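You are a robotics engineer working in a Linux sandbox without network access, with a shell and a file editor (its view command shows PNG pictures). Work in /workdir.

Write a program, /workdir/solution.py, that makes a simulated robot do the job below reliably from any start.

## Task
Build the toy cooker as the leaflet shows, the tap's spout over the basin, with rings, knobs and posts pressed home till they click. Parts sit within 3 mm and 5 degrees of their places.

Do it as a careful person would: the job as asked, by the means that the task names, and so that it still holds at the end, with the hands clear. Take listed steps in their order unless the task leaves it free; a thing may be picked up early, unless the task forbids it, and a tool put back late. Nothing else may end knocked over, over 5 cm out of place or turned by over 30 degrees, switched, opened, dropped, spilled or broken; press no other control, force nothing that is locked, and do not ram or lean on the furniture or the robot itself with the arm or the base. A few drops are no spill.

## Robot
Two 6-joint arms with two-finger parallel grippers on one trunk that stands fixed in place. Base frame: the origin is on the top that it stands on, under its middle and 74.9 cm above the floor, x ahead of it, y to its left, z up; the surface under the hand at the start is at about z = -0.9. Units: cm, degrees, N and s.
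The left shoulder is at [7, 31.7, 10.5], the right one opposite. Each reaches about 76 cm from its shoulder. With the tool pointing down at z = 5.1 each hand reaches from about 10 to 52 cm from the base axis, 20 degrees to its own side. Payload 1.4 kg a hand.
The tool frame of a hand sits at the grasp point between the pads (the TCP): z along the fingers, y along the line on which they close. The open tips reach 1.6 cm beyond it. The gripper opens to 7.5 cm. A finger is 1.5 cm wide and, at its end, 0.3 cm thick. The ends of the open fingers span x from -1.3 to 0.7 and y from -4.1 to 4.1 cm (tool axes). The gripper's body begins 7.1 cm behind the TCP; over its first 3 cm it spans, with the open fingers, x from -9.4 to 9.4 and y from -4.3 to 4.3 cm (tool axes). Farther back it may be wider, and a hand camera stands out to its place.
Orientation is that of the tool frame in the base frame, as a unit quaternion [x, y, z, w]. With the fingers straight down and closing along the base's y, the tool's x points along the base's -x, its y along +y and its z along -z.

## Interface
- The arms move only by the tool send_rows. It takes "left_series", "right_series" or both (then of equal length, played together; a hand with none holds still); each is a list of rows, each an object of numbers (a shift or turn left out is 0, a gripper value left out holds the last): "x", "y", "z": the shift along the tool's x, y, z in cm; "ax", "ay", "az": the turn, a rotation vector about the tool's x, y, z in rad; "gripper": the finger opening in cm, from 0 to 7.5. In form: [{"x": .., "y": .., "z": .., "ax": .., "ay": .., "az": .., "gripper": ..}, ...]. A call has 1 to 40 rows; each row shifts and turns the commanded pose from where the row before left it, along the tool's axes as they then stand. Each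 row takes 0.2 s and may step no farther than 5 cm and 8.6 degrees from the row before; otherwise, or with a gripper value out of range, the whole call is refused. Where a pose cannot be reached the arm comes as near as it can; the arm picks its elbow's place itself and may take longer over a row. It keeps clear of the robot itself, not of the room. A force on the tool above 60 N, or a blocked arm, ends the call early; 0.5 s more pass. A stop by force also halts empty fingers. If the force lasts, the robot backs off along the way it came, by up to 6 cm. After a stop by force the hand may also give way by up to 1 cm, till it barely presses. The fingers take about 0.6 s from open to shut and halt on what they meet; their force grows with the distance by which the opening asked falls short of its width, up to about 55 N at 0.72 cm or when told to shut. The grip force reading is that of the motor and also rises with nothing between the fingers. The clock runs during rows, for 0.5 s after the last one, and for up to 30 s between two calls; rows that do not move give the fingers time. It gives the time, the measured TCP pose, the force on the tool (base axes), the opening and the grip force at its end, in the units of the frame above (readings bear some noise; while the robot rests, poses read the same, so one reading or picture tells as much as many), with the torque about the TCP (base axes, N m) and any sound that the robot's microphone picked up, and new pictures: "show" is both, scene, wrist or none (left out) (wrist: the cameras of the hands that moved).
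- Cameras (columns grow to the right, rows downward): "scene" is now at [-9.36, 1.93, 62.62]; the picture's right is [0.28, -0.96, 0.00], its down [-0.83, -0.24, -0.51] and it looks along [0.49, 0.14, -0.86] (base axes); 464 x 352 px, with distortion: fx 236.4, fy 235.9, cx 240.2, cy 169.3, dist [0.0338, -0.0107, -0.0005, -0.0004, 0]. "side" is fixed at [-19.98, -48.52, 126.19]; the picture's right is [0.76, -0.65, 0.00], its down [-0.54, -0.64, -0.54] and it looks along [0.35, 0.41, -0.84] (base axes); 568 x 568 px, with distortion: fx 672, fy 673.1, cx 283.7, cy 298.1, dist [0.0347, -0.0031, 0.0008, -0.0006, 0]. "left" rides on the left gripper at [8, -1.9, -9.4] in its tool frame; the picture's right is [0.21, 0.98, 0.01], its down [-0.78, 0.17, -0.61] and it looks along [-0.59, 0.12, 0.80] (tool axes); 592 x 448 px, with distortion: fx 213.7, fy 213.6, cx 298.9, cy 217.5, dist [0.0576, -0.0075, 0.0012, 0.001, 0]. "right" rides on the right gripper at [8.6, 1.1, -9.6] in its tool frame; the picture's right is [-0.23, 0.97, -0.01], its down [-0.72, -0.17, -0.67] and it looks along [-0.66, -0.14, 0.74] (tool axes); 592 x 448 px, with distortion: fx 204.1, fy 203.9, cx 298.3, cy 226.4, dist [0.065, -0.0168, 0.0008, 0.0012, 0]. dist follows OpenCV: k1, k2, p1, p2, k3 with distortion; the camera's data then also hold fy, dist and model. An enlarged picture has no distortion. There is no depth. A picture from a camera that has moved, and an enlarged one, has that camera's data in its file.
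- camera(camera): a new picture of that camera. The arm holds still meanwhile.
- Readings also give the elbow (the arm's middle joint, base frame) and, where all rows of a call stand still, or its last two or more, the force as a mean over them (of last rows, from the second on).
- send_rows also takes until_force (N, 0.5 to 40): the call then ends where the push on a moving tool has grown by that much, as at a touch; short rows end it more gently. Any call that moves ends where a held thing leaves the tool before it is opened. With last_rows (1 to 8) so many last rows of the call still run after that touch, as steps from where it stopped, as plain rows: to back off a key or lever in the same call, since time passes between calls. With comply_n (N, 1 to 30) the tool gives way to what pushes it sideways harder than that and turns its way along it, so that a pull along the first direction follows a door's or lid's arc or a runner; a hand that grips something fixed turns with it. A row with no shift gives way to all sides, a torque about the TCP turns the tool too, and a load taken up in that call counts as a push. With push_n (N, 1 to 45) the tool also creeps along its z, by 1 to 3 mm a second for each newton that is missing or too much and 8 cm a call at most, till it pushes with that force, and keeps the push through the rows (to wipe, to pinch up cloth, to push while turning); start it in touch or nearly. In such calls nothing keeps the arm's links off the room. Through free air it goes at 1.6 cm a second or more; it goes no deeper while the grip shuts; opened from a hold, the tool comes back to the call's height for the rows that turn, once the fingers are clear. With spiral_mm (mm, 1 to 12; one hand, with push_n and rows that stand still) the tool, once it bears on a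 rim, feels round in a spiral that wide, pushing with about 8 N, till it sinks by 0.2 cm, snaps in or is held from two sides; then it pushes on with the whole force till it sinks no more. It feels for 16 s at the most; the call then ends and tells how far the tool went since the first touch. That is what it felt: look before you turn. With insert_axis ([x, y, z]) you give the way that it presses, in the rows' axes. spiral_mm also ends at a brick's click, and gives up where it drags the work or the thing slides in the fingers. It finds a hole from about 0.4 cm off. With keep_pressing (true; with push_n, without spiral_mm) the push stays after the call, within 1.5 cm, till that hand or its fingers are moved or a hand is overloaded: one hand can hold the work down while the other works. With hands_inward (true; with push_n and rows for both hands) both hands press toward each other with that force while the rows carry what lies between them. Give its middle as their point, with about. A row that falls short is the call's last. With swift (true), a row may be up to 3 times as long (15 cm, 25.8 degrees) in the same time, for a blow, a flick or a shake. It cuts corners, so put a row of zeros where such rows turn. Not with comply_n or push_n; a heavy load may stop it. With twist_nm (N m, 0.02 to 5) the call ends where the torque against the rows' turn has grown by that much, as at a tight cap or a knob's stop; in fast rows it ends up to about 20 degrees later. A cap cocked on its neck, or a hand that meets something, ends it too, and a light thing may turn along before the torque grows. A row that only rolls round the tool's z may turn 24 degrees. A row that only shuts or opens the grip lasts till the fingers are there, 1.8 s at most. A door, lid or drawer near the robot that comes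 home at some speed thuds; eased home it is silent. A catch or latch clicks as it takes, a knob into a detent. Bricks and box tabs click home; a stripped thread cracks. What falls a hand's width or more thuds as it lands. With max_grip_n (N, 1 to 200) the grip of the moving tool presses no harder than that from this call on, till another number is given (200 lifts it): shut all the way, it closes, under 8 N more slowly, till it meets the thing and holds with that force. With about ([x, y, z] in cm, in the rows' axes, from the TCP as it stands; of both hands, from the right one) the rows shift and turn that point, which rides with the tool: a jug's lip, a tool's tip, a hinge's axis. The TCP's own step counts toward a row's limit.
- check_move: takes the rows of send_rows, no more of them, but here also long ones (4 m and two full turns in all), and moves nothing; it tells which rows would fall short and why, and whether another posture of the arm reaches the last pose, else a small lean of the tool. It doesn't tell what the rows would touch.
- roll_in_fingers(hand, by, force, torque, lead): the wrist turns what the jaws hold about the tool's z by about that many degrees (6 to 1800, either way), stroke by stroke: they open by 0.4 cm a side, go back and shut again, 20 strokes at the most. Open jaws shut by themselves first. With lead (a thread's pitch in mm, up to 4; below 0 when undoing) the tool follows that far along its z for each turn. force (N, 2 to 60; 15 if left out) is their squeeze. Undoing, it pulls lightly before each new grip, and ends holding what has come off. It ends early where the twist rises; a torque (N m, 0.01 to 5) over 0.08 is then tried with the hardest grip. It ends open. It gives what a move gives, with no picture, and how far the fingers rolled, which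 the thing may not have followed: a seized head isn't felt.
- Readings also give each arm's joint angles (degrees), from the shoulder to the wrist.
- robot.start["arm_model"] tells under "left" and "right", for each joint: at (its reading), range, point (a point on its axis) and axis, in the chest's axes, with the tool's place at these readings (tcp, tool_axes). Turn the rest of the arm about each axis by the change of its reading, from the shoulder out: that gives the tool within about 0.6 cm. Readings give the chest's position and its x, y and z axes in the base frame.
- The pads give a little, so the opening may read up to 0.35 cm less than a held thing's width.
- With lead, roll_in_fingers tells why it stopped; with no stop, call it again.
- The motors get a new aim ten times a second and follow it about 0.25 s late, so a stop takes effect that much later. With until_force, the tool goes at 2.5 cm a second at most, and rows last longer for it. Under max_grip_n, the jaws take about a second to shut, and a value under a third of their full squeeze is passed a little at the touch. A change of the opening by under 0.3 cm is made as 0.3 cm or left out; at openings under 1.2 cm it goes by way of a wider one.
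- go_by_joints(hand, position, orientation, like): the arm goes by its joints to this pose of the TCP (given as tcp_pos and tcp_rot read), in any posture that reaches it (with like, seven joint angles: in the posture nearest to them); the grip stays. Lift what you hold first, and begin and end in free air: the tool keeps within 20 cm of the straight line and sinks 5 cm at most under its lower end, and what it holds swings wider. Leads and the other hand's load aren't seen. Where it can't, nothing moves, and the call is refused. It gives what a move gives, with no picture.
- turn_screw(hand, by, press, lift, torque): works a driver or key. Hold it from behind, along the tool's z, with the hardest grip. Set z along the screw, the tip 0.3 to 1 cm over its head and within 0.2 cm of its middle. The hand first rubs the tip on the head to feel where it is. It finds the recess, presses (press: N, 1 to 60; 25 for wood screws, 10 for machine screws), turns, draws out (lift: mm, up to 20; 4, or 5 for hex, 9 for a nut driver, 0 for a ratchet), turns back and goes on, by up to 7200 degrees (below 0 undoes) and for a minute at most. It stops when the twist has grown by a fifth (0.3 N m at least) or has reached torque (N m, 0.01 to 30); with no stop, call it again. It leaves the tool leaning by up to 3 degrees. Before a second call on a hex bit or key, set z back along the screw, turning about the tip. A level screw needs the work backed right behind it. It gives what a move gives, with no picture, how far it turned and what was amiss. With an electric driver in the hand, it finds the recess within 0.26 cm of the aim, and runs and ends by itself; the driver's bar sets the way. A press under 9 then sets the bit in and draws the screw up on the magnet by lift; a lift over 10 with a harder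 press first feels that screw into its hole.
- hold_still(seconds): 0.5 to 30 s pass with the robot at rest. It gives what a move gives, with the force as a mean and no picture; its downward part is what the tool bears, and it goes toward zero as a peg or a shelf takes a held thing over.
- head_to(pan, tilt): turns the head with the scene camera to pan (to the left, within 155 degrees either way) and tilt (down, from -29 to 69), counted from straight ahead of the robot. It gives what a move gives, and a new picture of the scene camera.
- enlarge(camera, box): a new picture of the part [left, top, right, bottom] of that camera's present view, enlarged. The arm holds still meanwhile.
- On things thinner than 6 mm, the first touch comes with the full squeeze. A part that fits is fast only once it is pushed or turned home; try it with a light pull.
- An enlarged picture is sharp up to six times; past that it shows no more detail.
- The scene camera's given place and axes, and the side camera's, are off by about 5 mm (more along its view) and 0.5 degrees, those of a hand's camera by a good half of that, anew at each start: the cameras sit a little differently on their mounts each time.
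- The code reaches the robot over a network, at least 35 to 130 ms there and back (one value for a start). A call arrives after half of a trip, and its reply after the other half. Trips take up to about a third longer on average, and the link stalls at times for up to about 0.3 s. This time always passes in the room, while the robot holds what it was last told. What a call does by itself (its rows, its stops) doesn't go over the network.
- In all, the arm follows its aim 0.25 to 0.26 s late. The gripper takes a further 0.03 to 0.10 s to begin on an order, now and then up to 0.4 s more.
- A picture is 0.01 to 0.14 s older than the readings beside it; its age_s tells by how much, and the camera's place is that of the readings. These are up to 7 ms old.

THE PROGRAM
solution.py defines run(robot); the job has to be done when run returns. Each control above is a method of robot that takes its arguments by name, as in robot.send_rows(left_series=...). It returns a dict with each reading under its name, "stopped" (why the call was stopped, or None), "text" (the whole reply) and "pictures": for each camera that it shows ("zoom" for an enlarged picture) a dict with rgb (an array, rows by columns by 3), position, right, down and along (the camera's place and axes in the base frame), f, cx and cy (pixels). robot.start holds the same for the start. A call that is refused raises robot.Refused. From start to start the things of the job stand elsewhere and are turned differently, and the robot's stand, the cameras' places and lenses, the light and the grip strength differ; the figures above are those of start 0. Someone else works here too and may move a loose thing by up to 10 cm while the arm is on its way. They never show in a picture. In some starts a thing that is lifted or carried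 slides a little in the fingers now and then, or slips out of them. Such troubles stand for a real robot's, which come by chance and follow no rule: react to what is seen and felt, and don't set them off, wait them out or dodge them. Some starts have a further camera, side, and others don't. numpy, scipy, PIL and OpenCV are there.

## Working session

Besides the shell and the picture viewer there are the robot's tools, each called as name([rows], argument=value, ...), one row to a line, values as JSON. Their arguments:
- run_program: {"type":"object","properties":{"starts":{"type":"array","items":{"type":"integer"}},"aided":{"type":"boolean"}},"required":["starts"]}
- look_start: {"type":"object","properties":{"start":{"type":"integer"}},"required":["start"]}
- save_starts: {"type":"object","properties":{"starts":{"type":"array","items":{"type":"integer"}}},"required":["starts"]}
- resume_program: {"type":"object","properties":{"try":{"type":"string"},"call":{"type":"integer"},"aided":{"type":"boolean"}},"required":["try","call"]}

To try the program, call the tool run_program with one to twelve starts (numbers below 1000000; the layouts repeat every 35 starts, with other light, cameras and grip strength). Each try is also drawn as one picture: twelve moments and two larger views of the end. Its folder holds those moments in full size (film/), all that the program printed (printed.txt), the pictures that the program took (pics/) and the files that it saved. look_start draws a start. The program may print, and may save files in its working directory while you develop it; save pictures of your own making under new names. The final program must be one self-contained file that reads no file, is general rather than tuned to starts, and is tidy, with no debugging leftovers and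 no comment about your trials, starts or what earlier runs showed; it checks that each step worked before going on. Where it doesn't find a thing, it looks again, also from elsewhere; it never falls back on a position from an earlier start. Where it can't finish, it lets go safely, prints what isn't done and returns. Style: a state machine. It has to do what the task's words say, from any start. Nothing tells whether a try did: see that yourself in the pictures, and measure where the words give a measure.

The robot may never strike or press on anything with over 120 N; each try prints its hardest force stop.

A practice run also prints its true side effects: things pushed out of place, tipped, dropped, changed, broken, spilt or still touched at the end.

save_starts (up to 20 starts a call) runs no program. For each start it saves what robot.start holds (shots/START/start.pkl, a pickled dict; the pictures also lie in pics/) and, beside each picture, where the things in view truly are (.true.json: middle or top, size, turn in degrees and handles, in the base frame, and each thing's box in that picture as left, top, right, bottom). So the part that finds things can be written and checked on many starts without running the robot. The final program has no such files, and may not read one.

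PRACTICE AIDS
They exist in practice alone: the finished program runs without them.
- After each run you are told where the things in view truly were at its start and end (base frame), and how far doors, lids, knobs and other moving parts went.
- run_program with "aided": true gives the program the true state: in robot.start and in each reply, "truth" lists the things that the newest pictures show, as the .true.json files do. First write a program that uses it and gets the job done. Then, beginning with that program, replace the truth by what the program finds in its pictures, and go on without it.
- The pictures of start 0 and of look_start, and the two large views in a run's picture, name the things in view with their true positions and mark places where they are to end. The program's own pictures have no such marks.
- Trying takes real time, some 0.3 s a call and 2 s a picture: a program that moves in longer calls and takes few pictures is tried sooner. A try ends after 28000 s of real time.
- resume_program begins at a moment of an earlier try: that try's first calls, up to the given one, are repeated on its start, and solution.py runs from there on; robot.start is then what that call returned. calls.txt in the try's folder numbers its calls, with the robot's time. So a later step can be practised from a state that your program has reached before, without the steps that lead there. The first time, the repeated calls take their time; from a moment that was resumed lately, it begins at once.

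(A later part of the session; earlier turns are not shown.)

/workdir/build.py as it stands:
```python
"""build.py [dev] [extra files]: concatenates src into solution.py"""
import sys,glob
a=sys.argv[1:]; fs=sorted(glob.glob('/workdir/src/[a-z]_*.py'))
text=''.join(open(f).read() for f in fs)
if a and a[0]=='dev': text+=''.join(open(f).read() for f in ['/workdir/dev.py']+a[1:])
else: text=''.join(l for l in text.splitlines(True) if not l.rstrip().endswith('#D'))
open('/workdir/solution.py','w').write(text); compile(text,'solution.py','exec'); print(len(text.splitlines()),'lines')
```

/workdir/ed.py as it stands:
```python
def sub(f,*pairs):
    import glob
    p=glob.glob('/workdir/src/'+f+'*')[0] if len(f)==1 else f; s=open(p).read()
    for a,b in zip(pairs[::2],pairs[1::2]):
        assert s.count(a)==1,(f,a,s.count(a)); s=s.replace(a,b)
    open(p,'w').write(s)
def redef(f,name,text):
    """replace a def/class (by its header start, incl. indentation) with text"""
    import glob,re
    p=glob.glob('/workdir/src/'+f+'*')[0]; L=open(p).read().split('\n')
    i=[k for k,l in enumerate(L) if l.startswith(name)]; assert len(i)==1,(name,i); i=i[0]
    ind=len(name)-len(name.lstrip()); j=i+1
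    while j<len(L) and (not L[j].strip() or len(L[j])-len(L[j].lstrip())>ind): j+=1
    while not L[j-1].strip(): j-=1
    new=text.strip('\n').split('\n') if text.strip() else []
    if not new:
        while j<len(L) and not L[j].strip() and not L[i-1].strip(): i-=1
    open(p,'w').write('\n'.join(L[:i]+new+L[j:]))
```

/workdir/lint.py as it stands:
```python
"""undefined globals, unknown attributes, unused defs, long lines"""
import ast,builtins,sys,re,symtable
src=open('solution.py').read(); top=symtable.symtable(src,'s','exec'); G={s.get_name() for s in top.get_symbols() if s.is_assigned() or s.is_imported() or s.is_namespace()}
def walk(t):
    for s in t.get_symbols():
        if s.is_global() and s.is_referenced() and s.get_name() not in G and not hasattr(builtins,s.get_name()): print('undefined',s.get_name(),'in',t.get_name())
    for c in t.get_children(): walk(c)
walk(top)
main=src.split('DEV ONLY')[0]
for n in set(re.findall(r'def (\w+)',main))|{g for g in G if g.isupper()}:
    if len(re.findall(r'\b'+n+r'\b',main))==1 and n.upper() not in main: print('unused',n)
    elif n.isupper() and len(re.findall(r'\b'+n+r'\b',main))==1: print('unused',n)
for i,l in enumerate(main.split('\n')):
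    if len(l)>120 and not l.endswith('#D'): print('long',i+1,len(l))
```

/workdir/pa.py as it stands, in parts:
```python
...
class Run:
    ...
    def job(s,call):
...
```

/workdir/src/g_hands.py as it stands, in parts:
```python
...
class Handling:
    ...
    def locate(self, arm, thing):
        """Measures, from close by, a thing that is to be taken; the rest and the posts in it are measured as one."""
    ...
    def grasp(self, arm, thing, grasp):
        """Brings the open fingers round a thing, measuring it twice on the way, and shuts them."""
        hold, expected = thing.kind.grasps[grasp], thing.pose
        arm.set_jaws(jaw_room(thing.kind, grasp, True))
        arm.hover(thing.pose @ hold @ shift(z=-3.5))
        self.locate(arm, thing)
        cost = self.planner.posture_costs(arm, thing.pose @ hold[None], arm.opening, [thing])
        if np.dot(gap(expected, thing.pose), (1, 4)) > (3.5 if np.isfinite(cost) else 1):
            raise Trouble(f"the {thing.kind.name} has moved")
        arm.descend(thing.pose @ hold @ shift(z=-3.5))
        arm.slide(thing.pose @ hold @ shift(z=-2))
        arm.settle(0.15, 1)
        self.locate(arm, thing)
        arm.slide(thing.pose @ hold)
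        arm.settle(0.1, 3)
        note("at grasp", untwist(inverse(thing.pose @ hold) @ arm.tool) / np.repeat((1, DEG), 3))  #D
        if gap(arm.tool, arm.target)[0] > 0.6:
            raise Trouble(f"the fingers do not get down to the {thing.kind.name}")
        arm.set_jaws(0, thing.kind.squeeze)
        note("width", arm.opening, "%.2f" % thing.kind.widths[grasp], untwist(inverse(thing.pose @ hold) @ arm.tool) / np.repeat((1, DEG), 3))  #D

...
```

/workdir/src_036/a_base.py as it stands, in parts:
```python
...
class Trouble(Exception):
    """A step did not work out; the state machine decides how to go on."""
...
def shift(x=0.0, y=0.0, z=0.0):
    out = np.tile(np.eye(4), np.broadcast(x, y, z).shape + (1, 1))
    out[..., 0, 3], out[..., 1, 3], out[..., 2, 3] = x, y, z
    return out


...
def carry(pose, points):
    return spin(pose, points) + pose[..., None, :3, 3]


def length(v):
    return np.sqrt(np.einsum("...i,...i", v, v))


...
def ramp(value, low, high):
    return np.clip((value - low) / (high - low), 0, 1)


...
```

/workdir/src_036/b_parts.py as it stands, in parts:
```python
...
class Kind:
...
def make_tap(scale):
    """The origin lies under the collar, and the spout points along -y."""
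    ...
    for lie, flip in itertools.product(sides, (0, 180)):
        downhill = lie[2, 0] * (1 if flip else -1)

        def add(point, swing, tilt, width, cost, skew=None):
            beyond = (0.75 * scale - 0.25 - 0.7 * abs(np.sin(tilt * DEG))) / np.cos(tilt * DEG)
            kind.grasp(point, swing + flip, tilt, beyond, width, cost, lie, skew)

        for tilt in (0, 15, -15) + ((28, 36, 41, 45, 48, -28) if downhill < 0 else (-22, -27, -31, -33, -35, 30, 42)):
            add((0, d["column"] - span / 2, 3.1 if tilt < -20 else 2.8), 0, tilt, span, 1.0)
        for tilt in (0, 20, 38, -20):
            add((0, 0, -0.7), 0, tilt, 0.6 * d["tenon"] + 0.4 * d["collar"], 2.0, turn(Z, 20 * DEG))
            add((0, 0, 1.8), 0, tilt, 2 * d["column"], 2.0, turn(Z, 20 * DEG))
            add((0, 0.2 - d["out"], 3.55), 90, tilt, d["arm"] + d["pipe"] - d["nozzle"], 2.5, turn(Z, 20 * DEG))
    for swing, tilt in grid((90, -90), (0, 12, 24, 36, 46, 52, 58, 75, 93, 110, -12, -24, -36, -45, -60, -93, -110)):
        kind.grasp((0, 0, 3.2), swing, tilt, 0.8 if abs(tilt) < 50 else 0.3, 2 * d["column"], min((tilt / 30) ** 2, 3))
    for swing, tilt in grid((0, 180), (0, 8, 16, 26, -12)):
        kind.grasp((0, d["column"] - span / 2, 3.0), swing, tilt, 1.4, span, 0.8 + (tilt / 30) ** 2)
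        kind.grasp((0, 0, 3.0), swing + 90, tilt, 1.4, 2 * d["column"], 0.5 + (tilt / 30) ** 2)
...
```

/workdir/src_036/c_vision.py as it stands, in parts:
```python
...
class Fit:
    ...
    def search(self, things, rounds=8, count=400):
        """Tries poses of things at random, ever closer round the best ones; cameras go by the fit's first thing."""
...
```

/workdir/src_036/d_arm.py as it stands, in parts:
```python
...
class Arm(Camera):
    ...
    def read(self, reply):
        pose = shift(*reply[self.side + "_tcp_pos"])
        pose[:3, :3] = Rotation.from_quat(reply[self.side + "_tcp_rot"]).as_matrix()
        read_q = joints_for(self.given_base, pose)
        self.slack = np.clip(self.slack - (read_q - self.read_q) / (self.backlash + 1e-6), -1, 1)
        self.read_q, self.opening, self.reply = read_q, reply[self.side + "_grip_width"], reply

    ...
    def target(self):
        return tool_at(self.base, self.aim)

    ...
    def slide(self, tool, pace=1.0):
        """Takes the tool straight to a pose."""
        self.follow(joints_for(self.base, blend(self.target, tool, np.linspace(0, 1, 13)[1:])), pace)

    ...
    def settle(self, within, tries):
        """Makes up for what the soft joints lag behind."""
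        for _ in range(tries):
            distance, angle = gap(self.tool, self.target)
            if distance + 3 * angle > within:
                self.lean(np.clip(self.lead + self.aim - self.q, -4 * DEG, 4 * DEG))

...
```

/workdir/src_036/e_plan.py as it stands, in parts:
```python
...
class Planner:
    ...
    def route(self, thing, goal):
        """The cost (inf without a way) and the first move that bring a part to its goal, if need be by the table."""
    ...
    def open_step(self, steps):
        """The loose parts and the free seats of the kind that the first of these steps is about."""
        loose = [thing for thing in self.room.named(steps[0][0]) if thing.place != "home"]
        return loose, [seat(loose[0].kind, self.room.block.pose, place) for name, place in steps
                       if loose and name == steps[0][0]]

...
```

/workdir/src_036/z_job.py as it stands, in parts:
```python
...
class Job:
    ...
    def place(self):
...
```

View /workdir/v/a.png

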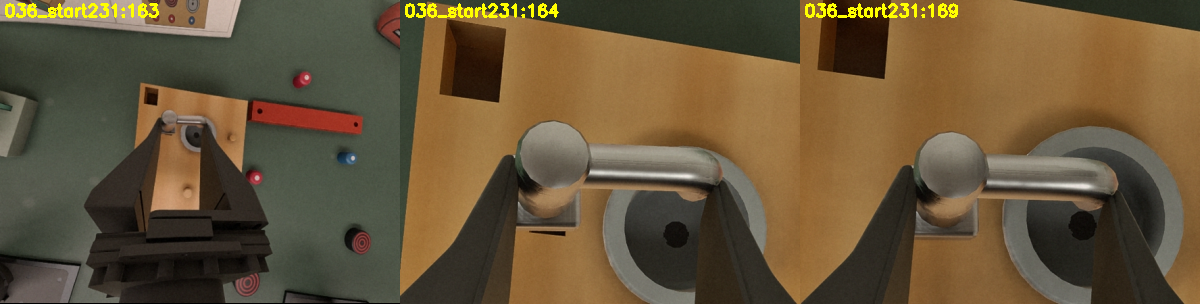

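```bash
cd /workdir && cat > ttap4.py <<'E'
from pa import *
import re
out=[]
for d in sorted(glob.glob('/workdir/runs/03[36]*')):
    m=re.search(r'\[(\d+) \d+\] CHOSE tap',open(d+'/notes.txt').read()); R=Run(d); job=R.job(int(m[1])); job.room.guard=4.2
    loose,goals=job.planner.open_step(job.steps); c,mv=job.planner.route(loose[0],goals[0]); out.append('%s:%.1f/%d%s'%(d[-3:],c,mv.grasp,mv.target.place[0]))
print(*out)
E
./py < ttap4.py; ./py <<'E'
from ed import *
sub('b','''            add((0, d["column"] - span / 2, 3.1 if tilt < -20 else 2.8), 0, tilt, span, 1.0)
''','''            z = 3.1 if tilt < -20 else 2.85 + 0.4 * np.sign(downhill) * ramp(tilt, 15, 45)
            add((0, d["column"] - span / 2, z), 0, tilt, span, 1.0)     # the pad's lowest corner meets the nozzle
''')
sub('g','''        arm.settle(0.15, 1)
        self.locate(arm, thing)
        arm.slide(thing.pose @ hold)
''','''        arm.settle(0.15, 1)
        expected = thing.middle
        self.locate(arm, thing)
        if length(thing.middle - expected) > 1.2:
            raise Trouble(f"the {thing.kind.name} has moved")
        deeper = 0.2 * ((thing.kind.name, thing.place) == ("tap", "table"))     # its thin pipe lies low
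        arm.slide(shift(z=-deeper) @ thing.pose @ hold)
''')
E
./py < ttap4.py; ./py <<'E'
from pa import *
k=make_tap(1.0)
for g in (0,1,8,9,49,53,97): print(g,carry(k.grasps[g],np.array([[0.7,0,1.6],[-0.8,0,1.6]])).round(2).tolist())
E
```

```text
148:2.7/203h 149:14.8/0t 151:13.9/1t 153:12.7/47t 155:13.1/46t 156:12.0/49t 157:11.9/8t 159:8.6/53s 160:13.4/1t 163:8.8/4s 170:9.4/213s 173:14.7/8t 216:16.9/76t 222:7.8/4s 223:12.4/77s 224:18.2/56t 225:14.2/55t 226:11.4/49t 227:12.0/1t 228:10.2/53s 229:9.5/53s 230:13.6/1t 231:6.9/53h 232:12.7/1t
148:2.7/203h 149:16.4/0t 151:13.8/1t 153:12.7/47t 155:13.1/46t 156:12.6/49t 157:12.1/1t 159:9.9/53s 160:13.4/1t 163:8.8/4s 170:9.4/213s 173:15.2/8t 216:16.9/76t 222:7.8/4s 223:12.4/77s 224:19.7/56t 225:14.2/55t 226:11.6/49t 227:12.2/1t 228:10.5/53s 229:10.9/53s 230:13.6/1t 231:7.2/53h 232:12.7/1t
0 [[0.54, -1.53, 2.18], [0.46, -1.53, 3.68]]
1 [[0.53, -1.53, 2.29], [0.07, -1.53, 3.71]]
8 [[0.53, -1.53, 2.56], [-0.29, -1.53, 3.82]]
9 [[0.53, -1.53, 2.75], [-0.54, -1.53, 3.81]]
49 [[0.47, -1.53, 3.23], [-0.16, -1.53, 1.87]]
53 [[0.47, -1.54, 2.97], [-0.59, -1.53, 1.91]]
97 [[-0.47, -1.53, 2.97], [0.53, -1.53, 1.85]]
```

```bash
cd /workdir && python3 lint.py; python3 build.py dev && cp -r src src_037
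```

```text
undefined STOP in snapshot
undefined RESUME in run
undefined PATCH in run
2762 lines
```

run_program(starts=[233,234,235,236,237,238,239,240,241,242,243,244], aided=true)

```text
start 233: the program ran to its end; ended at 1272 s after 850 calls; force stops 0; side effects: none; picture: runs/037_start233/film.png
truly, at the start (base frame, cm): toy cooker block middle [38.3, 10.6, 3.5], turned -146.0 degrees; toy sink basin middle [32.8, -14.8, 1.2], turned -89.0 degrees; toy tap middle [33.9, 34.8, 0.8], turned 96.0 degrees; tiled back board middle [54.3, 40.3, 5.4], turned 83.0 degrees; red toy plank middle [42.4, -28.4, 0.7], turned 79.0 degrees; toy hob ring middle [6.8, -11.5, 0.7], turned -27.0 degrees; toy hob ring middle [16.3, -20.2, 0.7], turned 128.0 degrees; red toy knob middle [22.1, -7.0, 0.9], turned -34.0 degrees; red toy knob middle [33.4, -34.3, 0.9], turned -41.0 degrees; blue toy knob middle [41.8, -12.3, 0.9], turned 132.0 degrees; grooved post middle [51.0, 48.7, 7.2], turned 83.0 degrees; grooved post middle [49.1, 32.9, 7.2], turned 82.0 degrees; parts rest middle [52.1, 40.6, 1.0], turned -97.0 degrees; pencil case middle [56.9, -54.7, 2.8], turned -65.0 degrees; leaflet middle [64.8, -3.3, 12.7], turned -96.0 degrees
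truly, at the end (base frame, cm): toy cooker block middle [26.1, 10.8, 3.5], turned -175.0 degrees; toy sink basin middle [19.6, 10.8, 5.5], turned -55.0 degrees; toy tap middle [19.8, 7.9, 7.5], turned -175.0 degrees; tiled back board middle [26.6, 4.4, 10.9], turned 5.0 degrees; red toy plank middle [26.6, 4.4, 16.5], turned 5.0 degrees; toy hob ring middle [34.3, 11.2, 6.7], turned -53.0 degrees; toy hob ring middle [28.0, 10.7, 6.7], turned 178.0 degrees; red toy knob middle [33.8, 17.1, 6.9], turned -44.0 degrees; red toy knob middle [27.5, 16.5, 6.9], turned 39.0 degrees; blue toy knob middle [19.2, 15.8, 6.9], turned 153.0 degrees; grooved post middle [37.6, 5.3, 10.6], turned 5.0 degrees; grooved post middle [15.7, 3.5, 10.6], turned 5.0 degrees
The cooker is built.

start 234: the program ran to its end; ended at 1490 s after 941 calls; force stops 0; side effects: none; picture: runs/037_start234/film.png
truly, at the start (base frame, cm): toy cooker block middle [34.9, -8.9, 3.0], turned -80.0 degrees; toy sink basin middle [33.6, -42.7, 0.6], turned -11.0 degrees; toy tap middle [11.8, 12.5, 0.2], turned -145.0 degrees; tiled back board middle [36.7, 22.7, 4.9], turned 52.0 degrees; red toy plank middle [49.4, -39.7, 0.2], turned -80.0 degrees; toy hob ring middle [22.2, -25.7, 0.1], turned 161.0 degrees; toy hob ring middle [48.3, -5.3, 0.1], turned 169.0 degrees; red toy knob middle [53.1, -25.8, 0.3], turned 89.0 degrees; red toy knob middle [60.0, -32.1, 0.3], turned 63.0 degrees; blue toy knob middle [22.5, -39.3, 0.3], turned 170.0 degrees; grooved post middle [38.1, 31.7, 6.7], turned 52.0 degrees; grooved post middle [28.3, 19.0, 6.7], turned 52.0 degrees; parts rest middle [34.9, 24.0, 0.4], turned -128.0 degrees; ball of twine middle [68.2, 53.3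, 3.1], turned -131.0 degrees; leaflet middle [66.6, -5.1, 12.9], turned -86.0 degrees
truly, at the end (base frame, cm): toy cooker block middle [22.8, -5.2, 3.0], turned -79.0 degrees; toy sink basin middle [23.5, -11.8, 5.1], turned 59.0 degrees; toy tap middle [26.5, -11.2, 7.1], turned -79.0 degrees; tiled back board middle [29.2, -3.9, 10.5], turned -79.0 degrees; red toy plank middle [29.3, -4.0, 16.2], turned 101.0 degrees; toy hob ring middle [21.6, 3.1, 6.3], turned -83.0 degrees; toy hob ring middle [22.8, -3.3, 6.3], turned -166.0 degrees; red toy knob middle [15.7, 2.0, 6.5], turned 102.0 degrees; red toy knob middle [16.9, -4.3, 6.5], turned 101.0 degrees; blue toy knob middle [18.5, -12.7, 6.5], turned -135.0 degrees; grooved post middle [27.2, 7.0, 10.2], turned -80.0 degrees; grooved post middle [31.3, -14.9, 10.2], turned 101.0 degrees
All is in place, but not clicked home: red knob

start 235: the program ran to its end; ended at 1293 s after 842 calls; force stops 0; side effects: none; picture: runs/037_start235/film.png
truly, at the start (base frame, cm): toy cooker block middle [17.7, -2.6, 3.3], turned -84.0 degrees; toy sink basin middle [45.2, -7.8, 0.8], turned -175.0 degrees; toy tap middle [33.0, 1.2, 0.4], turned 49.0 degrees; tiled back board middle [45.8, 25.9, 5.2], turned 76.0 degrees; red toy plank middle [42.8, -47.9, 0.3], turned 11.0 degrees; toy hob ring middle [15.9, -41.5, 0.3], turned -28.0 degrees; toy hob ring middle [28.5, -19.2, 0.3], turned -22.0 degrees; red toy knob middle [28.2, -35.3, 0.5], turned 146.0 degrees; red toy knob middle [21.3, -45.7, 0.5], turned -138.0 degrees; blue toy knob middle [27.7, -28.1, 0.5], turned 31.0 degrees; grooved post middle [43.5, 35.1, 7.1], turned 76.0 degrees; grooved post middle [39.4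, 19.0, 7.1], turned 76.0 degrees; parts rest middle [43.6, 26.5, 0.6], turned -104.0 degrees; leaflet middle [64.2, -2.7, 12.3], turned -100.0 degrees; pencil case middle [58.3, -64.2, 2.4], turned -73.0 degrees
truly, at the end (base frame, cm): toy cooker block middle [17.7, -2.6, 3.3], turned -84.0 degrees; toy sink basin middle [17.8, -9.5, 5.4], turned -156.0 degrees; toy tap middle [20.9, -9.2, 7.5], turned -85.0 degrees; tiled back board middle [24.5, -2.0, 11.0], turned -84.0 degrees; red toy plank middle [24.4, -2.0, 17.0], turned 96.0 degrees; toy hob ring middle [17.8, -0.7, 6.7], turned 52.0 degrees; toy hob ring middle [17.2, 6.0, 6.7], turned 73.0 degrees; red toy knob middle [11.7, -1.3, 6.9], turned -58.0 degrees; red toy knob middle [11.0, 5.4, 6.9], turned 18.0 degrees; blue toy knob middle [12.5, -10.0, 6.9], turned 37.0 degrees; grooved post middle [25.6, -13.5, 10.8], turned -84.0 degrees; grooved post middle [23.3, 9.5, 10.8], turned 96.0 degrees
The cooker is built.

start 236: the program ran to its end; ended at 1319 s after 849 calls; force stops 0; side effects: none; picture: runs/037_start236/film.png
truly, at the start (base frame, cm): toy cooker block middle [21.0, -11.8, 3.6], turned -78.0 degrees; toy sink basin middle [47.8, -44.3, 1.1], turned 89.0 degrees; toy tap middle [17.6, 14.3, 0.6], turned 157.0 degrees; tiled back board middle [38.9, 12.5, 5.5], turned 99.0 degrees; red toy plank middle [58.2, -36.3, 0.6], turned -90.0 degrees; toy hob ring middle [20.3, -43.9, 0.5], turned -68.0 degrees; toy hob ring middle [33.0, -57.5, 0.5], turned -133.0 degrees; red toy knob middle [17.9, -33.7, 0.8], turned -36.0 degrees; red toy knob middle [40.5, -41.2, 0.8], turned 172.0 degrees; blue toy knob middle [39.8, -26.7, 0.8], turned 11.0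 degrees; grooved post middle [33.1, 20.2, 7.5], turned 99.0 degrees; grooved post middle [35.7, 3.5, 7.5], turned 99.0 degrees; parts rest middle [36.6, 12.2, 0.9], turned -81.0 degrees; leaflet middle [58.5, 8.5, 12.2], turned -88.0 degrees; ball of twine middle [62.4, 50.6, 3.2], turned -71.0 degrees
truly, at the end (base frame, cm): toy cooker block middle [21.0, -11.8, 3.6], turned -78.0 degrees; toy sink basin middle [21.9, -18.8, 5.7], turned 146.0 degrees; toy tap middle [25.0, -18.1, 7.8], turned -78.0 degrees; tiled back board middle [27.8, -10.3, 11.4], turned 102.0 degrees; red toy plank middle [27.8, -10.4, 17.5], turned 102.0 degrees; toy hob ring middle [20.9, -9.8, 7.0], turned 49.0 degrees; toy hob ring middle [19.5, -3.1, 7.0], turned -16.0 degrees; red toy knob middle [13.4, -4.4, 7.3], turned 171.0 degrees; red toy knob middle [14.8, -11.0, 7.3], turned -160.0 degrees; blue toy knob middle [16.6, -19.8, 7.3], turned 38.0 degrees; grooved post middle [25.4, 1.1, 11.2], turned 102.0 degrees; grooved post middle [30.2, -21.9, 11.2], turned 101.0 degrees
The cooker is built.

start 237: the program ran to its end; ended at 1375 s after 963 calls; force stops 0; side effects: none; picture: runs/037_start237/film.png
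truly, at the start (base frame, cm): toy cooker block middle [34.0, 19.1, 2.8], turned 169.0 degrees; toy sink basin middle [21.8, -22.1, 0.4], turned -152.0 degrees; toy tap middle [47.9, 45.0, -0.1], turned -64.0 degrees; tiled back board middle [32.3, 51.6, 4.7], turned 103.0 degrees; red toy plank middle [38.6, -17.5, -0.1], turned -98.0 degrees; toy hob ring middle [9.7, 10.3, -0.2], turned -32.0 degrees; toy hob ring middle [49.0, -16.6, -0.2], turned -118.0 degrees; red toy knob middle [25.6, 4.4, 0.1], turned 31.0 degrees; red toy knob middle [39.7, 2.2, 0.1], turned 155.0 degrees; blue toy knob middle [29.4, -2.1, 0.1], turned 72.0 degrees; grooved post middle [26.0, 58.6, 6.6], turned 103.0 degrees; grooved post middle [29.8, 42.5, 6.6], turned -77.0 degrees; pencil case middle [53.4, -40.1, 1.9], turned -130.0 degrees; parts rest middle [30.0, 51.1, 0.2], turned -77.0 degrees; leaflet middle [64.9, 8.4, 12.3], turned -94.0 degrees
truly, at the end (base frame, cm): toy cooker block middle [34.0, 19.1, 2.8], turned 169.0 degrees; toy sink basin middle [27.4, 21.0, 4.9], turned -100.0 degrees; toy tap middle [26.8, 17.9, 7.0], turned 169.0 degrees; tiled back board middle [32.7, 12.6, 10.5], turned -11.0 degrees; red toy plank middle [32.8, 12.5, 16.4], turned -11.0 degrees; toy hob ring middle [42.3, 17.2, 6.2], turned 80.0 degrees; toy hob ring middle [35.8, 18.5, 6.2], turned -98.0 degrees; red toy knob middle [37.0, 24.5, 6.4], turned 111.0 degrees; red toy knob middle [43.5, 23.3, 6.4], turned -141.0 degrees; blue toy knob middle [28.4, 26.1, 6.4], turned -179.0 degrees; grooved post middle [21.5, 14.6, 10.2], turned -11.0 degrees; grooved post middle [44.0, 10.4, 10.2], turned 169.0 degrees
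place: stopped in row 4 (left hand): the held thing left the tool; the commanded pose is now the measured o
take: stopped in row 4 (left hand): the held thing left the tool; the commanded pose is now the measured o
take: the ring is not where it was
The cooker is built.

start 238: the program ran to its end; ended at 1135 s after 799 calls; force stops 0; side effects: none; picture: runs/037_start238/film.png
truly, at the start (base frame, cm): toy cooker block middle [36.1, 2.7, 3.5], turned 7.0 degrees; toy sink basin middle [53.0, -22.5, 0.7], turned -60.0 degrees; toy tap middle [23.6, 22.7, 0.3], turned -168.0 degrees; tiled back board middle [38.1, 33.0, 5.6], turned 101.0 degrees; red toy plank middle [57.7, -34.1, 0.2], turned -20.0 degrees; toy hob ring middle [27.2, -51.5, 0.1], turned 157.0 degrees; toy hob ring middle [20.2, -38.0, 0.1], turned 51.0 degrees; red toy knob middle [40.4, -36.6, 0.4], turned -67.0 degrees; red toy knob middle [42.4, -18.5, 0.4], turned -153.0 degrees; blue toy knob middle [33.3, -21.1, 0.4], turned -147.0 degrees; grooved post middle [31.5, 41.1, 7.7], turned -83.0 degrees; grooved post middle [35.0, 23.0, 7.7], turned 101.0 degrees; parts rest middle [35.6, 32.5, 0.5], turned -79.0 degrees; ball of twine middle [62.5, 57.6, 2.7], turned -70.0 degrees; leaflet middle [64.5, 1.1, 12.8], turned -81.0 degrees; pencil case middle [74.7, -52.1, 2.4], turned -124.0 degrees
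truly, at the end (base frame, cm): toy cooker block middle [19.9, -1.5, 3.5], turned 80.0 degrees; toy sink basin middle [21.8, 5.8, 5.8], turned -10.0 degrees; toy tap middle [18.4, 6.5, 8.1], turned 79.0 degrees; tiled back board middle [12.5, -0.2, 12.0], turned 80.0 degrees; red toy plank middle [12.5, -0.2, 18.6], turned 80.0 degrees; toy hob ring middle [17.9, -10.8, 7.2], turned -93.0 degrees; toy hob ring middle [19.2, -3.6, 7.2], turned 175.0 degrees; red toy knob middle [24.6, -12.0, 7.5], turned -2.0 degrees; red toy knob middle [25.9, -4.8, 7.5], turned -118.0 degrees; blue toy knob middle [27.6, 4.8, 7.5], turned -158.0 degrees; grooved post middle [14.7, 12.4, 11.7], turned 79.0 degrees; grooved post middle [10.3, -12.8, 11.7], turned 81.0 degrees
The cooker is built.

start 239: the program ran to its end; ended at 1592 s after 1053 calls; force stops 0; side effects: none; picture: runs/037_start239/film.png
truly, at the start (base frame, cm): toy cooker block middle [39.3, 10.1, 3.1], turned -102.0 degrees; toy sink basin middle [31.2, -8.8, 0.5], turned 44.0 degrees; toy tap middle [23.5, 27.4, 0.1], turned 35.0 degrees; tiled back board middle [45.7, 39.2, 5.0], turned 57.0 degrees; red toy plank middle [42.3, -25.6, 0.0], turned -100.0 degrees; toy hob ring middle [12.7, -19.9, 0.0], turned -76.0 degrees; toy hob ring middle [16.8, 5.0, 0.0], turned -59.0 degrees; red toy knob middle [21.9, -21.5, 0.2], turned 36.0 degrees; red toy knob middle [19.9, -14.4, 0.2], turned -30.0 degrees; blue toy knob middle [25.3, -34.6, 0.2], turned 159.0 degrees; grooved post middle [46.5, 48.8, 7.0], turned 57.0 degrees; grooved post middle [37.2, 34.6, 7.0], turned 57.0 degrees; parts rest middle [43.7, 40.5, 0.3], turned -123.0 degrees; pencil case middle [51.6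, -47.6, 2.1], turned -171.0 degrees; leaflet middle [66.1, -1.8, 12.9], turned -100.0 degrees
truly, at the end (base frame, cm): toy cooker block middle [22.4, 5.6, 3.1], turned -84.0 degrees; toy sink basin middle [22.5, -1.4, 5.2], turned 34.0 degrees; toy tap middle [25.7, -1.1, 7.3], turned -84.0 degrees; tiled back board middle [29.3, 6.2, 10.9], turned -84.0 degrees; red toy plank middle [29.3, 6.3, 17.0], turned -84.0 degrees; toy hob ring middle [22.5, 7.6, 6.5], turned -131.0 degrees; toy hob ring middle [21.9, 14.4, 6.5], turned -70.0 degrees; red toy knob middle [16.3, 7.0, 6.7], turned 41.0 degrees; red toy knob middle [15.6, 13.8, 6.7], turned 5.0 degrees; blue toy knob middle [17.2, -2.0, 6.7], turned 179.0 degrees; grooved post middle [30.5, -5.5, 10.7], turned -84.0 degrees; grooved post middle [28.2, 18.0, 10.7], turned 95.0 degrees
check: the board does not sit right
The cooker is built.

start 240: the program ran to its end; ended at 1385 s after 865 calls; force stops 0; side effects: none; picture: runs/037_start240/film.png
truly, at the start (base frame, cm): toy cooker block middle [40.9, 23.6, 3.3], turned -124.0 degrees; toy sink basin middle [11.8, -11.0, 0.5], turned 84.0 degrees; toy tap middle [36.4, 66.6, 1.6], turned 87.0 degrees; tiled back board middle [50.8, 55.0, 5.4], turned 100.0 degrees; red toy plank middle [41.1, -17.5, 0.0], turned -117.0 degrees; toy hob ring middle [25.7, -11.8, -0.1], turned -73.0 degrees; toy hob ring middle [14.0, -0.1, -0.1], turned 155.0 degrees; red toy knob middle [31.0, 6.0, 0.2], turned -133.0 degrees; red toy knob middle [23.3, -3.7, 0.2], turned 120.0 degrees; blue toy knob middle [10.0, 12.5, 0.2], turned -158.0 degrees; grooved post middle [44.4, 63.1, 7.5], turned 100.0 degrees; grooved post middle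 [47.4, 45.1, 7.5], turned 103.0 degrees; pencil case middle [58.6, -40.5, 2.1], turned -98.0 degrees; parts rest middle [48.2, 54.5, 0.3], turned -80.0 degrees; leaflet middle [69.1, 27.2, 12.3], turned -104.0 degrees
truly, at the end (base frame, cm): toy cooker block middle [32.7, 27.3, 3.3], turned -154.0 degrees; toy sink basin middle [25.7, 24.7, 5.6], turned 80.0 degrees; toy tap middle [27.1, 21.5, 7.8], turned -154.0 degrees; tiled back board middle [35.9, 20.7, 11.7], turned 26.0 degrees; red toy plank middle [35.9, 20.6, 18.2], turned 26.0 degrees; toy hob ring middle [34.7, 28.0, 6.9], turned -17.0 degrees; toy hob ring middle [41.3, 31.2, 6.9], turned -134.0 degrees; red toy knob middle [38.4, 37.2, 7.2], turned -2.0 degrees; red toy knob middle [31.8, 34.1, 7.2], turned -124.0 degrees; blue toy knob middle [23.1, 29.8, 7.2], turned -132.0 degrees; grooved post middle [47.3, 26.2, 11.4], turned 26.0 degrees; grooved post middle [24.5, 15.1, 11.4], turned 25.0 degrees
The cooker is built.

start 241: the program ran to its end; ended at 1229 s after 808 calls; force stops 0; side effects: none; picture: runs/037_start241/film.png
truly, at the start (base frame, cm): toy cooker block middle [17.8, 6.8, 3.5], turned 88.0 degrees; toy sink basin middle [39.8, -5.1, 1.1], turned 112.0 degrees; toy tap middle [42.9, 35.4, 0.6], turned 88.0 degrees; tiled back board middle [26.9, 43.1, 5.4], turned 65.0 degrees; red toy plank middle [42.9, -26.9, 0.6], turned 88.0 degrees; toy hob ring middle [51.7, -5.3, 0.5], turned -12.0 degrees; toy hob ring middle [35.8, 8.0, 0.5], turned 87.0 degrees; red toy knob middle [54.5, -12.0, 0.8], turned 177.0 degrees; red toy knob middle [18.2, -22.9, 0.8], turned -19.0 degrees; blue toy knob middle [33.8, -32.7, 0.8], turned 157.0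 degrees; grooved post middle [26.4, 52.4, 7.2], turned 62.0 degrees; grooved post middle [19.5, 37.6, 7.2], turned 67.0 degrees; parts rest middle [24.8, 44.1, 0.9], turned -115.0 degrees; leaflet middle [63.0, 21.6, 13.3], turned -86.0 degrees; pencil case middle [63.8, -41.5, 3.0], turned -79.0 degrees
truly, at the end (base frame, cm): toy cooker block middle [17.8, 6.9, 3.5], turned 88.0 degrees; toy sink basin middle [18.6, 13.5, 5.6], turned 153.0 degrees; toy tap middle [15.5, 13.7, 7.6], turned 89.0 degrees; tiled back board middle [11.2, 7.1, 11.0], turned -92.0 degrees; red toy plank middle [11.2, 7.0, 16.9], turned 88.0 degrees; toy hob ring middle [17.2, -1.6, 6.8], turned 1.0 degrees; toy hob ring middle [17.4, 4.9, 6.8], turned 54.0 degrees; red toy knob middle [23.5, 4.7, 7.0], turned 176.0 degrees; red toy knob middle [23.3, -1.8, 7.0], turned 24.0 degrees; blue toy knob middle [23.8, 13.4, 7.0], turned -99.0 degrees; grooved post middle [10.8, -4.2, 10.8], turned -92.0 degrees; grooved post middle [11.6, 18.4, 10.8], turned -92.0 degrees
The cooker is built.

start 242: the program ran to its end; ended at 1303 s after 854 calls; force stops 0; side effects: none; picture: runs/037_start242/film.png
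truly, at the start (base frame, cm): toy cooker block middle [23.2, -4.7, 3.6], turned -174.0 degrees; toy sink basin middle [22.2, -55.5, 1.1], turned 39.0 degrees; toy tap middle [28.2, 13.5, 0.7], turned 92.0 degrees; tiled back board middle [26.3, 27.5, 5.5], turned 92.0 degrees; red toy plank middle [46.0, -41.5, 0.7], turned -74.0 degrees; toy hob ring middle [27.1, -31.0, 0.6], turned -36.0 degrees; toy hob ring middle [23.2, -23.1, 0.6], turned 16.0 degrees; red toy knob middle [32.5, -48.6, 0.8], turned 83.0 degrees; red toy knob middle [18.9, -39.1, 0.8], turned 161.0 degrees; blue toy knob middle [34.0, -16.5, 0.8], turned -12.0 degrees; grooved post middle [21.5, 35.6, 7.4], turned 92.0 degrees; grooved post middle [22.1, 19.1, 7.4], turned 92.0 degrees; parts rest middle [23.9, 27.4, 0.9], turned -88.0 degrees; leaflet middle [58.8, 4.6, 14.1], turned -73.0 degrees; ball of twine middle [69.3, 50.1, 3.2], turned -78.0 degrees; pencil case middle [67.6, -56.0, 2.7], turned -161.0 degrees
truly, at the end (base frame, cm): toy cooker block middle [23.4, -1.2, 3.6], turned -175.0 degrees; toy sink basin middle [16.5, -1.1, 5.7], turned 164.0 degrees; toy tap middle [16.8, -4.2, 7.7], turned -176.0 degrees; tiled back board middle [23.9, -7.9, 11.2], turned 5.0 degrees; red toy plank middle [23.9, -7.8, 17.2], turned 4.0 degrees; toy hob ring middle [25.3, -1.3, 6.9], turned -33.0 degrees; toy hob ring middle [31.9, -0.8, 6.9], turned 66.0 degrees; red toy knob middle [31.4, 5.3, 7.2], turned 177.0 degrees; red toy knob middle [24.8, 4.8, 7.2], turned -75.0 degrees; blue toy knob middle [16.1, 4.1, 7.2], turned 37.0 degrees; grooved post middle [12.5, -8.8, 11.0], turned 5.0 degrees; grooved post middle [35.3, -6.9, 11.0], turned 5.0 degrees
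take: the ring has moved
The cooker is built.

start 243: the program ran to its end; ended at 1634 s after 1035 calls; force stops 0; side effects: none; picture: runs/037_start243/film.png
truly, at the start (base frame, cm): toy cooker block middle [30.9, 9.6, 3.3], turned -106.0 degrees; toy sink basin middle [29.0, -15.3, 0.7], turned 101.0 degrees; toy tap middle [31.6, 52.0, 0.2], turned -145.0 degrees; tiled back board middle [44.9, 37.2, 5.4], turned 78.0 degrees; red toy plank middle [30.1, -31.4, 0.1], turned 169.0 degrees; toy hob ring middle [-2.9, -12.7, 0.1], turned 109.0 degrees; toy hob ring middle [15.5, -15.5, 0.1], turned 150.0 degrees; red toy knob middle [37.5, -21.1, 0.3], turned -86.0 degrees; red toy knob middle [42.8, 6.0, 0.3], turned 3.0 degrees; blue toy knob middle [9.3, 2.2, 0.3], turned 178.0 degrees; grooved post middle [42.0, 46.9, 7.4], turned 78.0 degrees; grooved post middle [38.3, 29.5, 7.4], turned 78.0 degrees; parts rest middle [42.4, 37.7, 0.5], turned -102.0 degrees; pencil case middle [49.4, -50.7, 2.3], turned -162.0 degrees; leaflet middle [60.7, -9.7, 11.7], turned -105.0 degrees
truly, at the end (base frame, cm): toy cooker block middle [26.1, 9.1, 3.3], turned -80.0 degrees; toy sink basin middle [26.8, 1.8, 5.6], turned 172.0 degrees; toy tap middle [30.1, 2.4, 7.8], turned -80.0 degrees; tiled back board middle [33.2, 10.4, 11.5], turned -80.0 degrees; red toy plank middle [33.2, 10.4, 17.9], turned 101.0 degrees; toy hob ring middle [26.1, 11.2, 6.9], turned 89.0 degrees; toy hob ring middle [24.8, 18.2, 6.9], turned 145.0 degrees; red toy knob middle [19.6, 10.0, 7.2], turned -77.0 degrees; red toy knob middle [18.3, 17.0, 7.2], turned 14.0 degrees; blue toy knob middle [21.3, 0.8, 7.2], turned -142.0 degrees; grooved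 post middle [35.4, -1.7, 11.3], turned -79.0 degrees; grooved post middle [31.0, 22.5, 11.3], turned 100.0 degrees
arrange: the block has moved
The cooker is built.

start 244: the program ran to its end; ended at 1348 s after 830 calls; force stops 0; side effects: none; picture: runs/037_start244/film.png
truly, at the start (base frame, cm): toy cooker block middle [33.3, 12.5, 3.0], turned -43.0 degrees; toy sink basin middle [-10.2, -7.4, 0.4], turned -36.0 degrees; toy tap middle [60.6, 22.1, -0.1], turned -157.0 degrees; tiled back board middle [57.7, 37.9, 5.0], turned 19.0 degrees; red toy plank middle [22.5, -13.6, -0.1], turned -138.0 degrees; toy hob ring middle [12.4, -6.8, -0.2], turned -122.0 degrees; toy hob ring middle [22.6, -22.1, -0.2], turned -103.0 degrees; red toy knob middle [8.3, -2.6, 0.1], turned 122.0 degrees; red toy knob middle [-2.3, 10.6, 0.1], turned 62.0 degrees; blue toy knob middle [13.2, 8.4, 0.1], turned -118.0 degrees; grooved post middle [64.4, 45.2, 7.0], turned 19.0 degrees; grooved post middle [48.0, 39.5, 7.0], turned 19.0 degrees; pencil case middle [26.9, -47.9, 2.0], turned -146.0 degrees; parts rest middle [56.9, 40.2, 0.2], turned -161.0 degrees; leaflet middle [55.0, -8.8, 12.5], turned -133.0 degrees
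truly, at the end (base frame, cm): toy cooker block middle [33.3, 12.5, 3.0], turned -43.0 degrees; toy sink basin middle [38.1, 7.2, 5.2], turned -58.0 degrees; toy tap middle [40.3, 9.5, 7.3], turned -44.0 degrees; tiled back board middle [57.7, 37.9, 5.0], turned 19.0 degrees; red toy plank middle [22.5, -13.6, -0.1], turned -138.0 degrees; toy hob ring middle [32.0, 14.2, 6.5], turned -75.0 degrees; toy hob ring middle [27.0, 18.9, 6.5], turned -71.0 degrees; red toy knob middle [22.6, 14.3, 6.7], turned -12.0 degrees; red toy knob middle [27.6, 9.5, 6.7], turned -146.0 degrees; blue toy knob middle [34.3, 3.2, 6.7], turned -147.0 degrees; grooved post middle [64.5, 45.3, 7.0], turned 19.0 degrees; grooved post middle [29.4, 25.9, 10.8], turned -44.0 degrees
take: the fingers did not get hold of the tap
place: the post is not seen where it should be
place: the post is not seen where it should be
place: the post is not seen where it should be
place: the post is not seen where it should be
place: the post is not seen where it should be
place: the post is not seen where it should be
place: the post is not seen where it should be
place: the post is not seen where it should be
Not put in: post, board, plank
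```

```bash
cd /workdir && ls && ./nt 037_start244 | cut -c1-220 | tail -120
```

```text
an4.py
an4b.py
an4c.py
brk.py
build.py
cal1.pkl
cal2.pkl
cal4.pkl
calib1.py
calib2.py
calib3.py
calib4.py
calib5.py
col.py
dev.py
drop.py
e1.py
e2.py
e3.py
ed.py
exp1.py
exp2.py
exp3.py
exp4.py
exp5.py
fd.py
io_.py
kin.py
lib.py
lint.py
mc
mm
mont.py
nt
pa.py
pics
py
r.py
reach.py
rp.py
runs
shots
solution.py
src
src_014
src_015
src_016
src_018
src_022
src_029
src_031
src_033
src_036
src_037
start0
stiff.py
t1.py
t2.py
t3.py
t4.py
t5.py
tatt.py
tdiag.py
tdiag2.py
tend.py
tf.py
tflat.py
tj.py
tleaf.py
tmp
tmv.py
tpall
tplan.py
tpost.py
tq.py
tq2.py
tr.py
trall
treal.py
treg.py
tseat.py
tself.py
tsnd.py
tsurv0.py
ttap.py
ttap2.py
ttap3.py
ttap4.py
ttapplan.py
v
vis0.py
why.py
x1.py
x2.py
x3.py
x4.py
x5.py
xl.py
[85 28] chi [0. 0. 0. 0. 0. 0. 0. 0. 0. 0. 0. 0. 0. 0. 0. 0. 2. 1. 0. 1. 2. 1. 1. 4.] L 27.593371449901824 -0.9134585719277338
[91 30] FOUND plank [22.78 -13.54 -0.23] 0.70  table
[98 32] FOUND ring [12.57 -6.79 -0.19] 0.74  table
[102 33] FOUND ring [22.66 -22.42 -0.19] 0.40  table
[108 35] FOUND red knob [8.42 -2.58 0.11] 0.54  table
[112 37] FOUND red knob [-2.17 10.69 0.11] 0.50  table
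[114 37] FOUND blue knob [13.39 8.46 0.11] 0.61  table
[120 45] FOUND tap [60.95 22.26 -0.11] 0.77 [-1. 0. -0.05] table
[144 52] FOUND basin [-9.98 -7.39 0.49] 0.74  table
[154 56] FOUND rest [57. 40.49 0.13] 0.62  table
[157 105] CHOSE basin 2.9 right 4 home tilt 32
[212 117] SEATED basin 0.04 -0.00 0.1 False
[217 118] confirm ring 0.74
[218 118] confirm ring 0.72
[219 118] confirm red knob 0.58
[220 118] confirm rest 0.45
[221 118] review basin 0.77 0.00
[221 121] CHOSE tap 22.7 left 80 table tilt 105
[233 122] TROUBLE the fingers did not get hold of the tap
[244 122] confirm ring 0.76
[245 122] confirm ring 0.71
[246 122] confirm red knob 0.59
[247 123] confirm rest 0.45
[251 123] recall tap 0.00
[252 127] FOUND tap [58.96 21.01 -0.12] 0.58 [-1. -0. -0.05] table
[253 127] review basin 0.74 0.77
[253 130] CHOSE tap 14.3 left 53 socket tilt 45
[297 134] confirm ring 0.77
[298 134] confirm ring 0.73
[299 134] confirm red knob 0.59
[300 135] confirm rest 0.47
[300 135] CHOSE tap 3.0 left 220 home tilt 16
[356 140] SEATED tap 0.04 -0.04 0.7 False
[364 140] confirm ring 0.77
[365 140] confirm ring 0.72
[366 140] confirm red knob 0.58
[367 141] confirm rest 0.43
[368 141] review tap 0.78 0.00
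[368 141] review basin 0.77 0.77
[368 142] CHOSE ring 3.3 left 3 home tilt 24
[413 144] SEATED ring 0.02 0.03 0.2 True
[418 145] confirm ring 0.77
[419 145] confirm rest 0.44
[420 145] review tap 0.83 0.78
[420 145] review basin 0.76 0.77
[420 146] CHOSE ring 2.1 left 0 home tilt 0
[468 148] SEATED ring 0.01 0.02 0.1 True
[473 149] confirm rest 0.43
[474 149] review tap 0.70 0.83
[474 149] review basin 0.78 0.77
[474 150] CHOSE red knob 2.9 left 7 home tilt 10
[514 152] SEATED red knob 0.02 0.03 0.5 True
[519 152] confirm rest 0.42
[520 153] review tap 0.75 0.83
[520 153] review basin 0.77 0.78
[520 153] CHOSE red knob 2.2 left 0 home tilt 0
[571 157] SEATED red knob 0.00 -0.00 0.7 True
[576 158] confirm rest 0.42
[577 158] review tap 0.77 0.83
[577 158] review basin 0.77 0.78
[577 158] CHOSE blue knob 2.0 left 0 home tilt 0
[621 161] SEATED blue knob 0.05 -0.09 0.6 True
[626 162] confirm rest 0.43
[627 162] review tap 0.80 0.83
[627 162] review basin 0.76 0.78
[627 162] CHOSE post 0.9 left 6 home tilt 18
[648 165] rest stays 0.79 234 [0.05 -0.05 -0.02 -0.01 -0.02 -0.08]
[685 167] SEATED post 0.01 -0.05 0.1 True
[690 167] confirm rest 0.72
[691 168] review tap 0.77 0.83
[691 168] review basin 0.79 0.78
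[691 168] CHOSE post 4.6 left 18 home tilt 48
[709 169] rest stays 0.78 207 [0.1 0.03 0.01 -0.01 -0.01 -0.03]
[715 170] TROUBLE the post is not seen where it should be
[725 171] confirm rest 0.73
[731 172] TROUBLE the post is not seen where it should be
[745 173] TROUBLE the post is not seen where it should be
[759 174] TROUBLE the post is not seen where it should be
[773 176] TROUBLE the post is not seen where it should be
[787 177] TROUBLE the post is not seen where it should be
[801 178] TROUBLE the post is not seen where it should be
[815 180] TROUBLE the post is not seen where it should be
```

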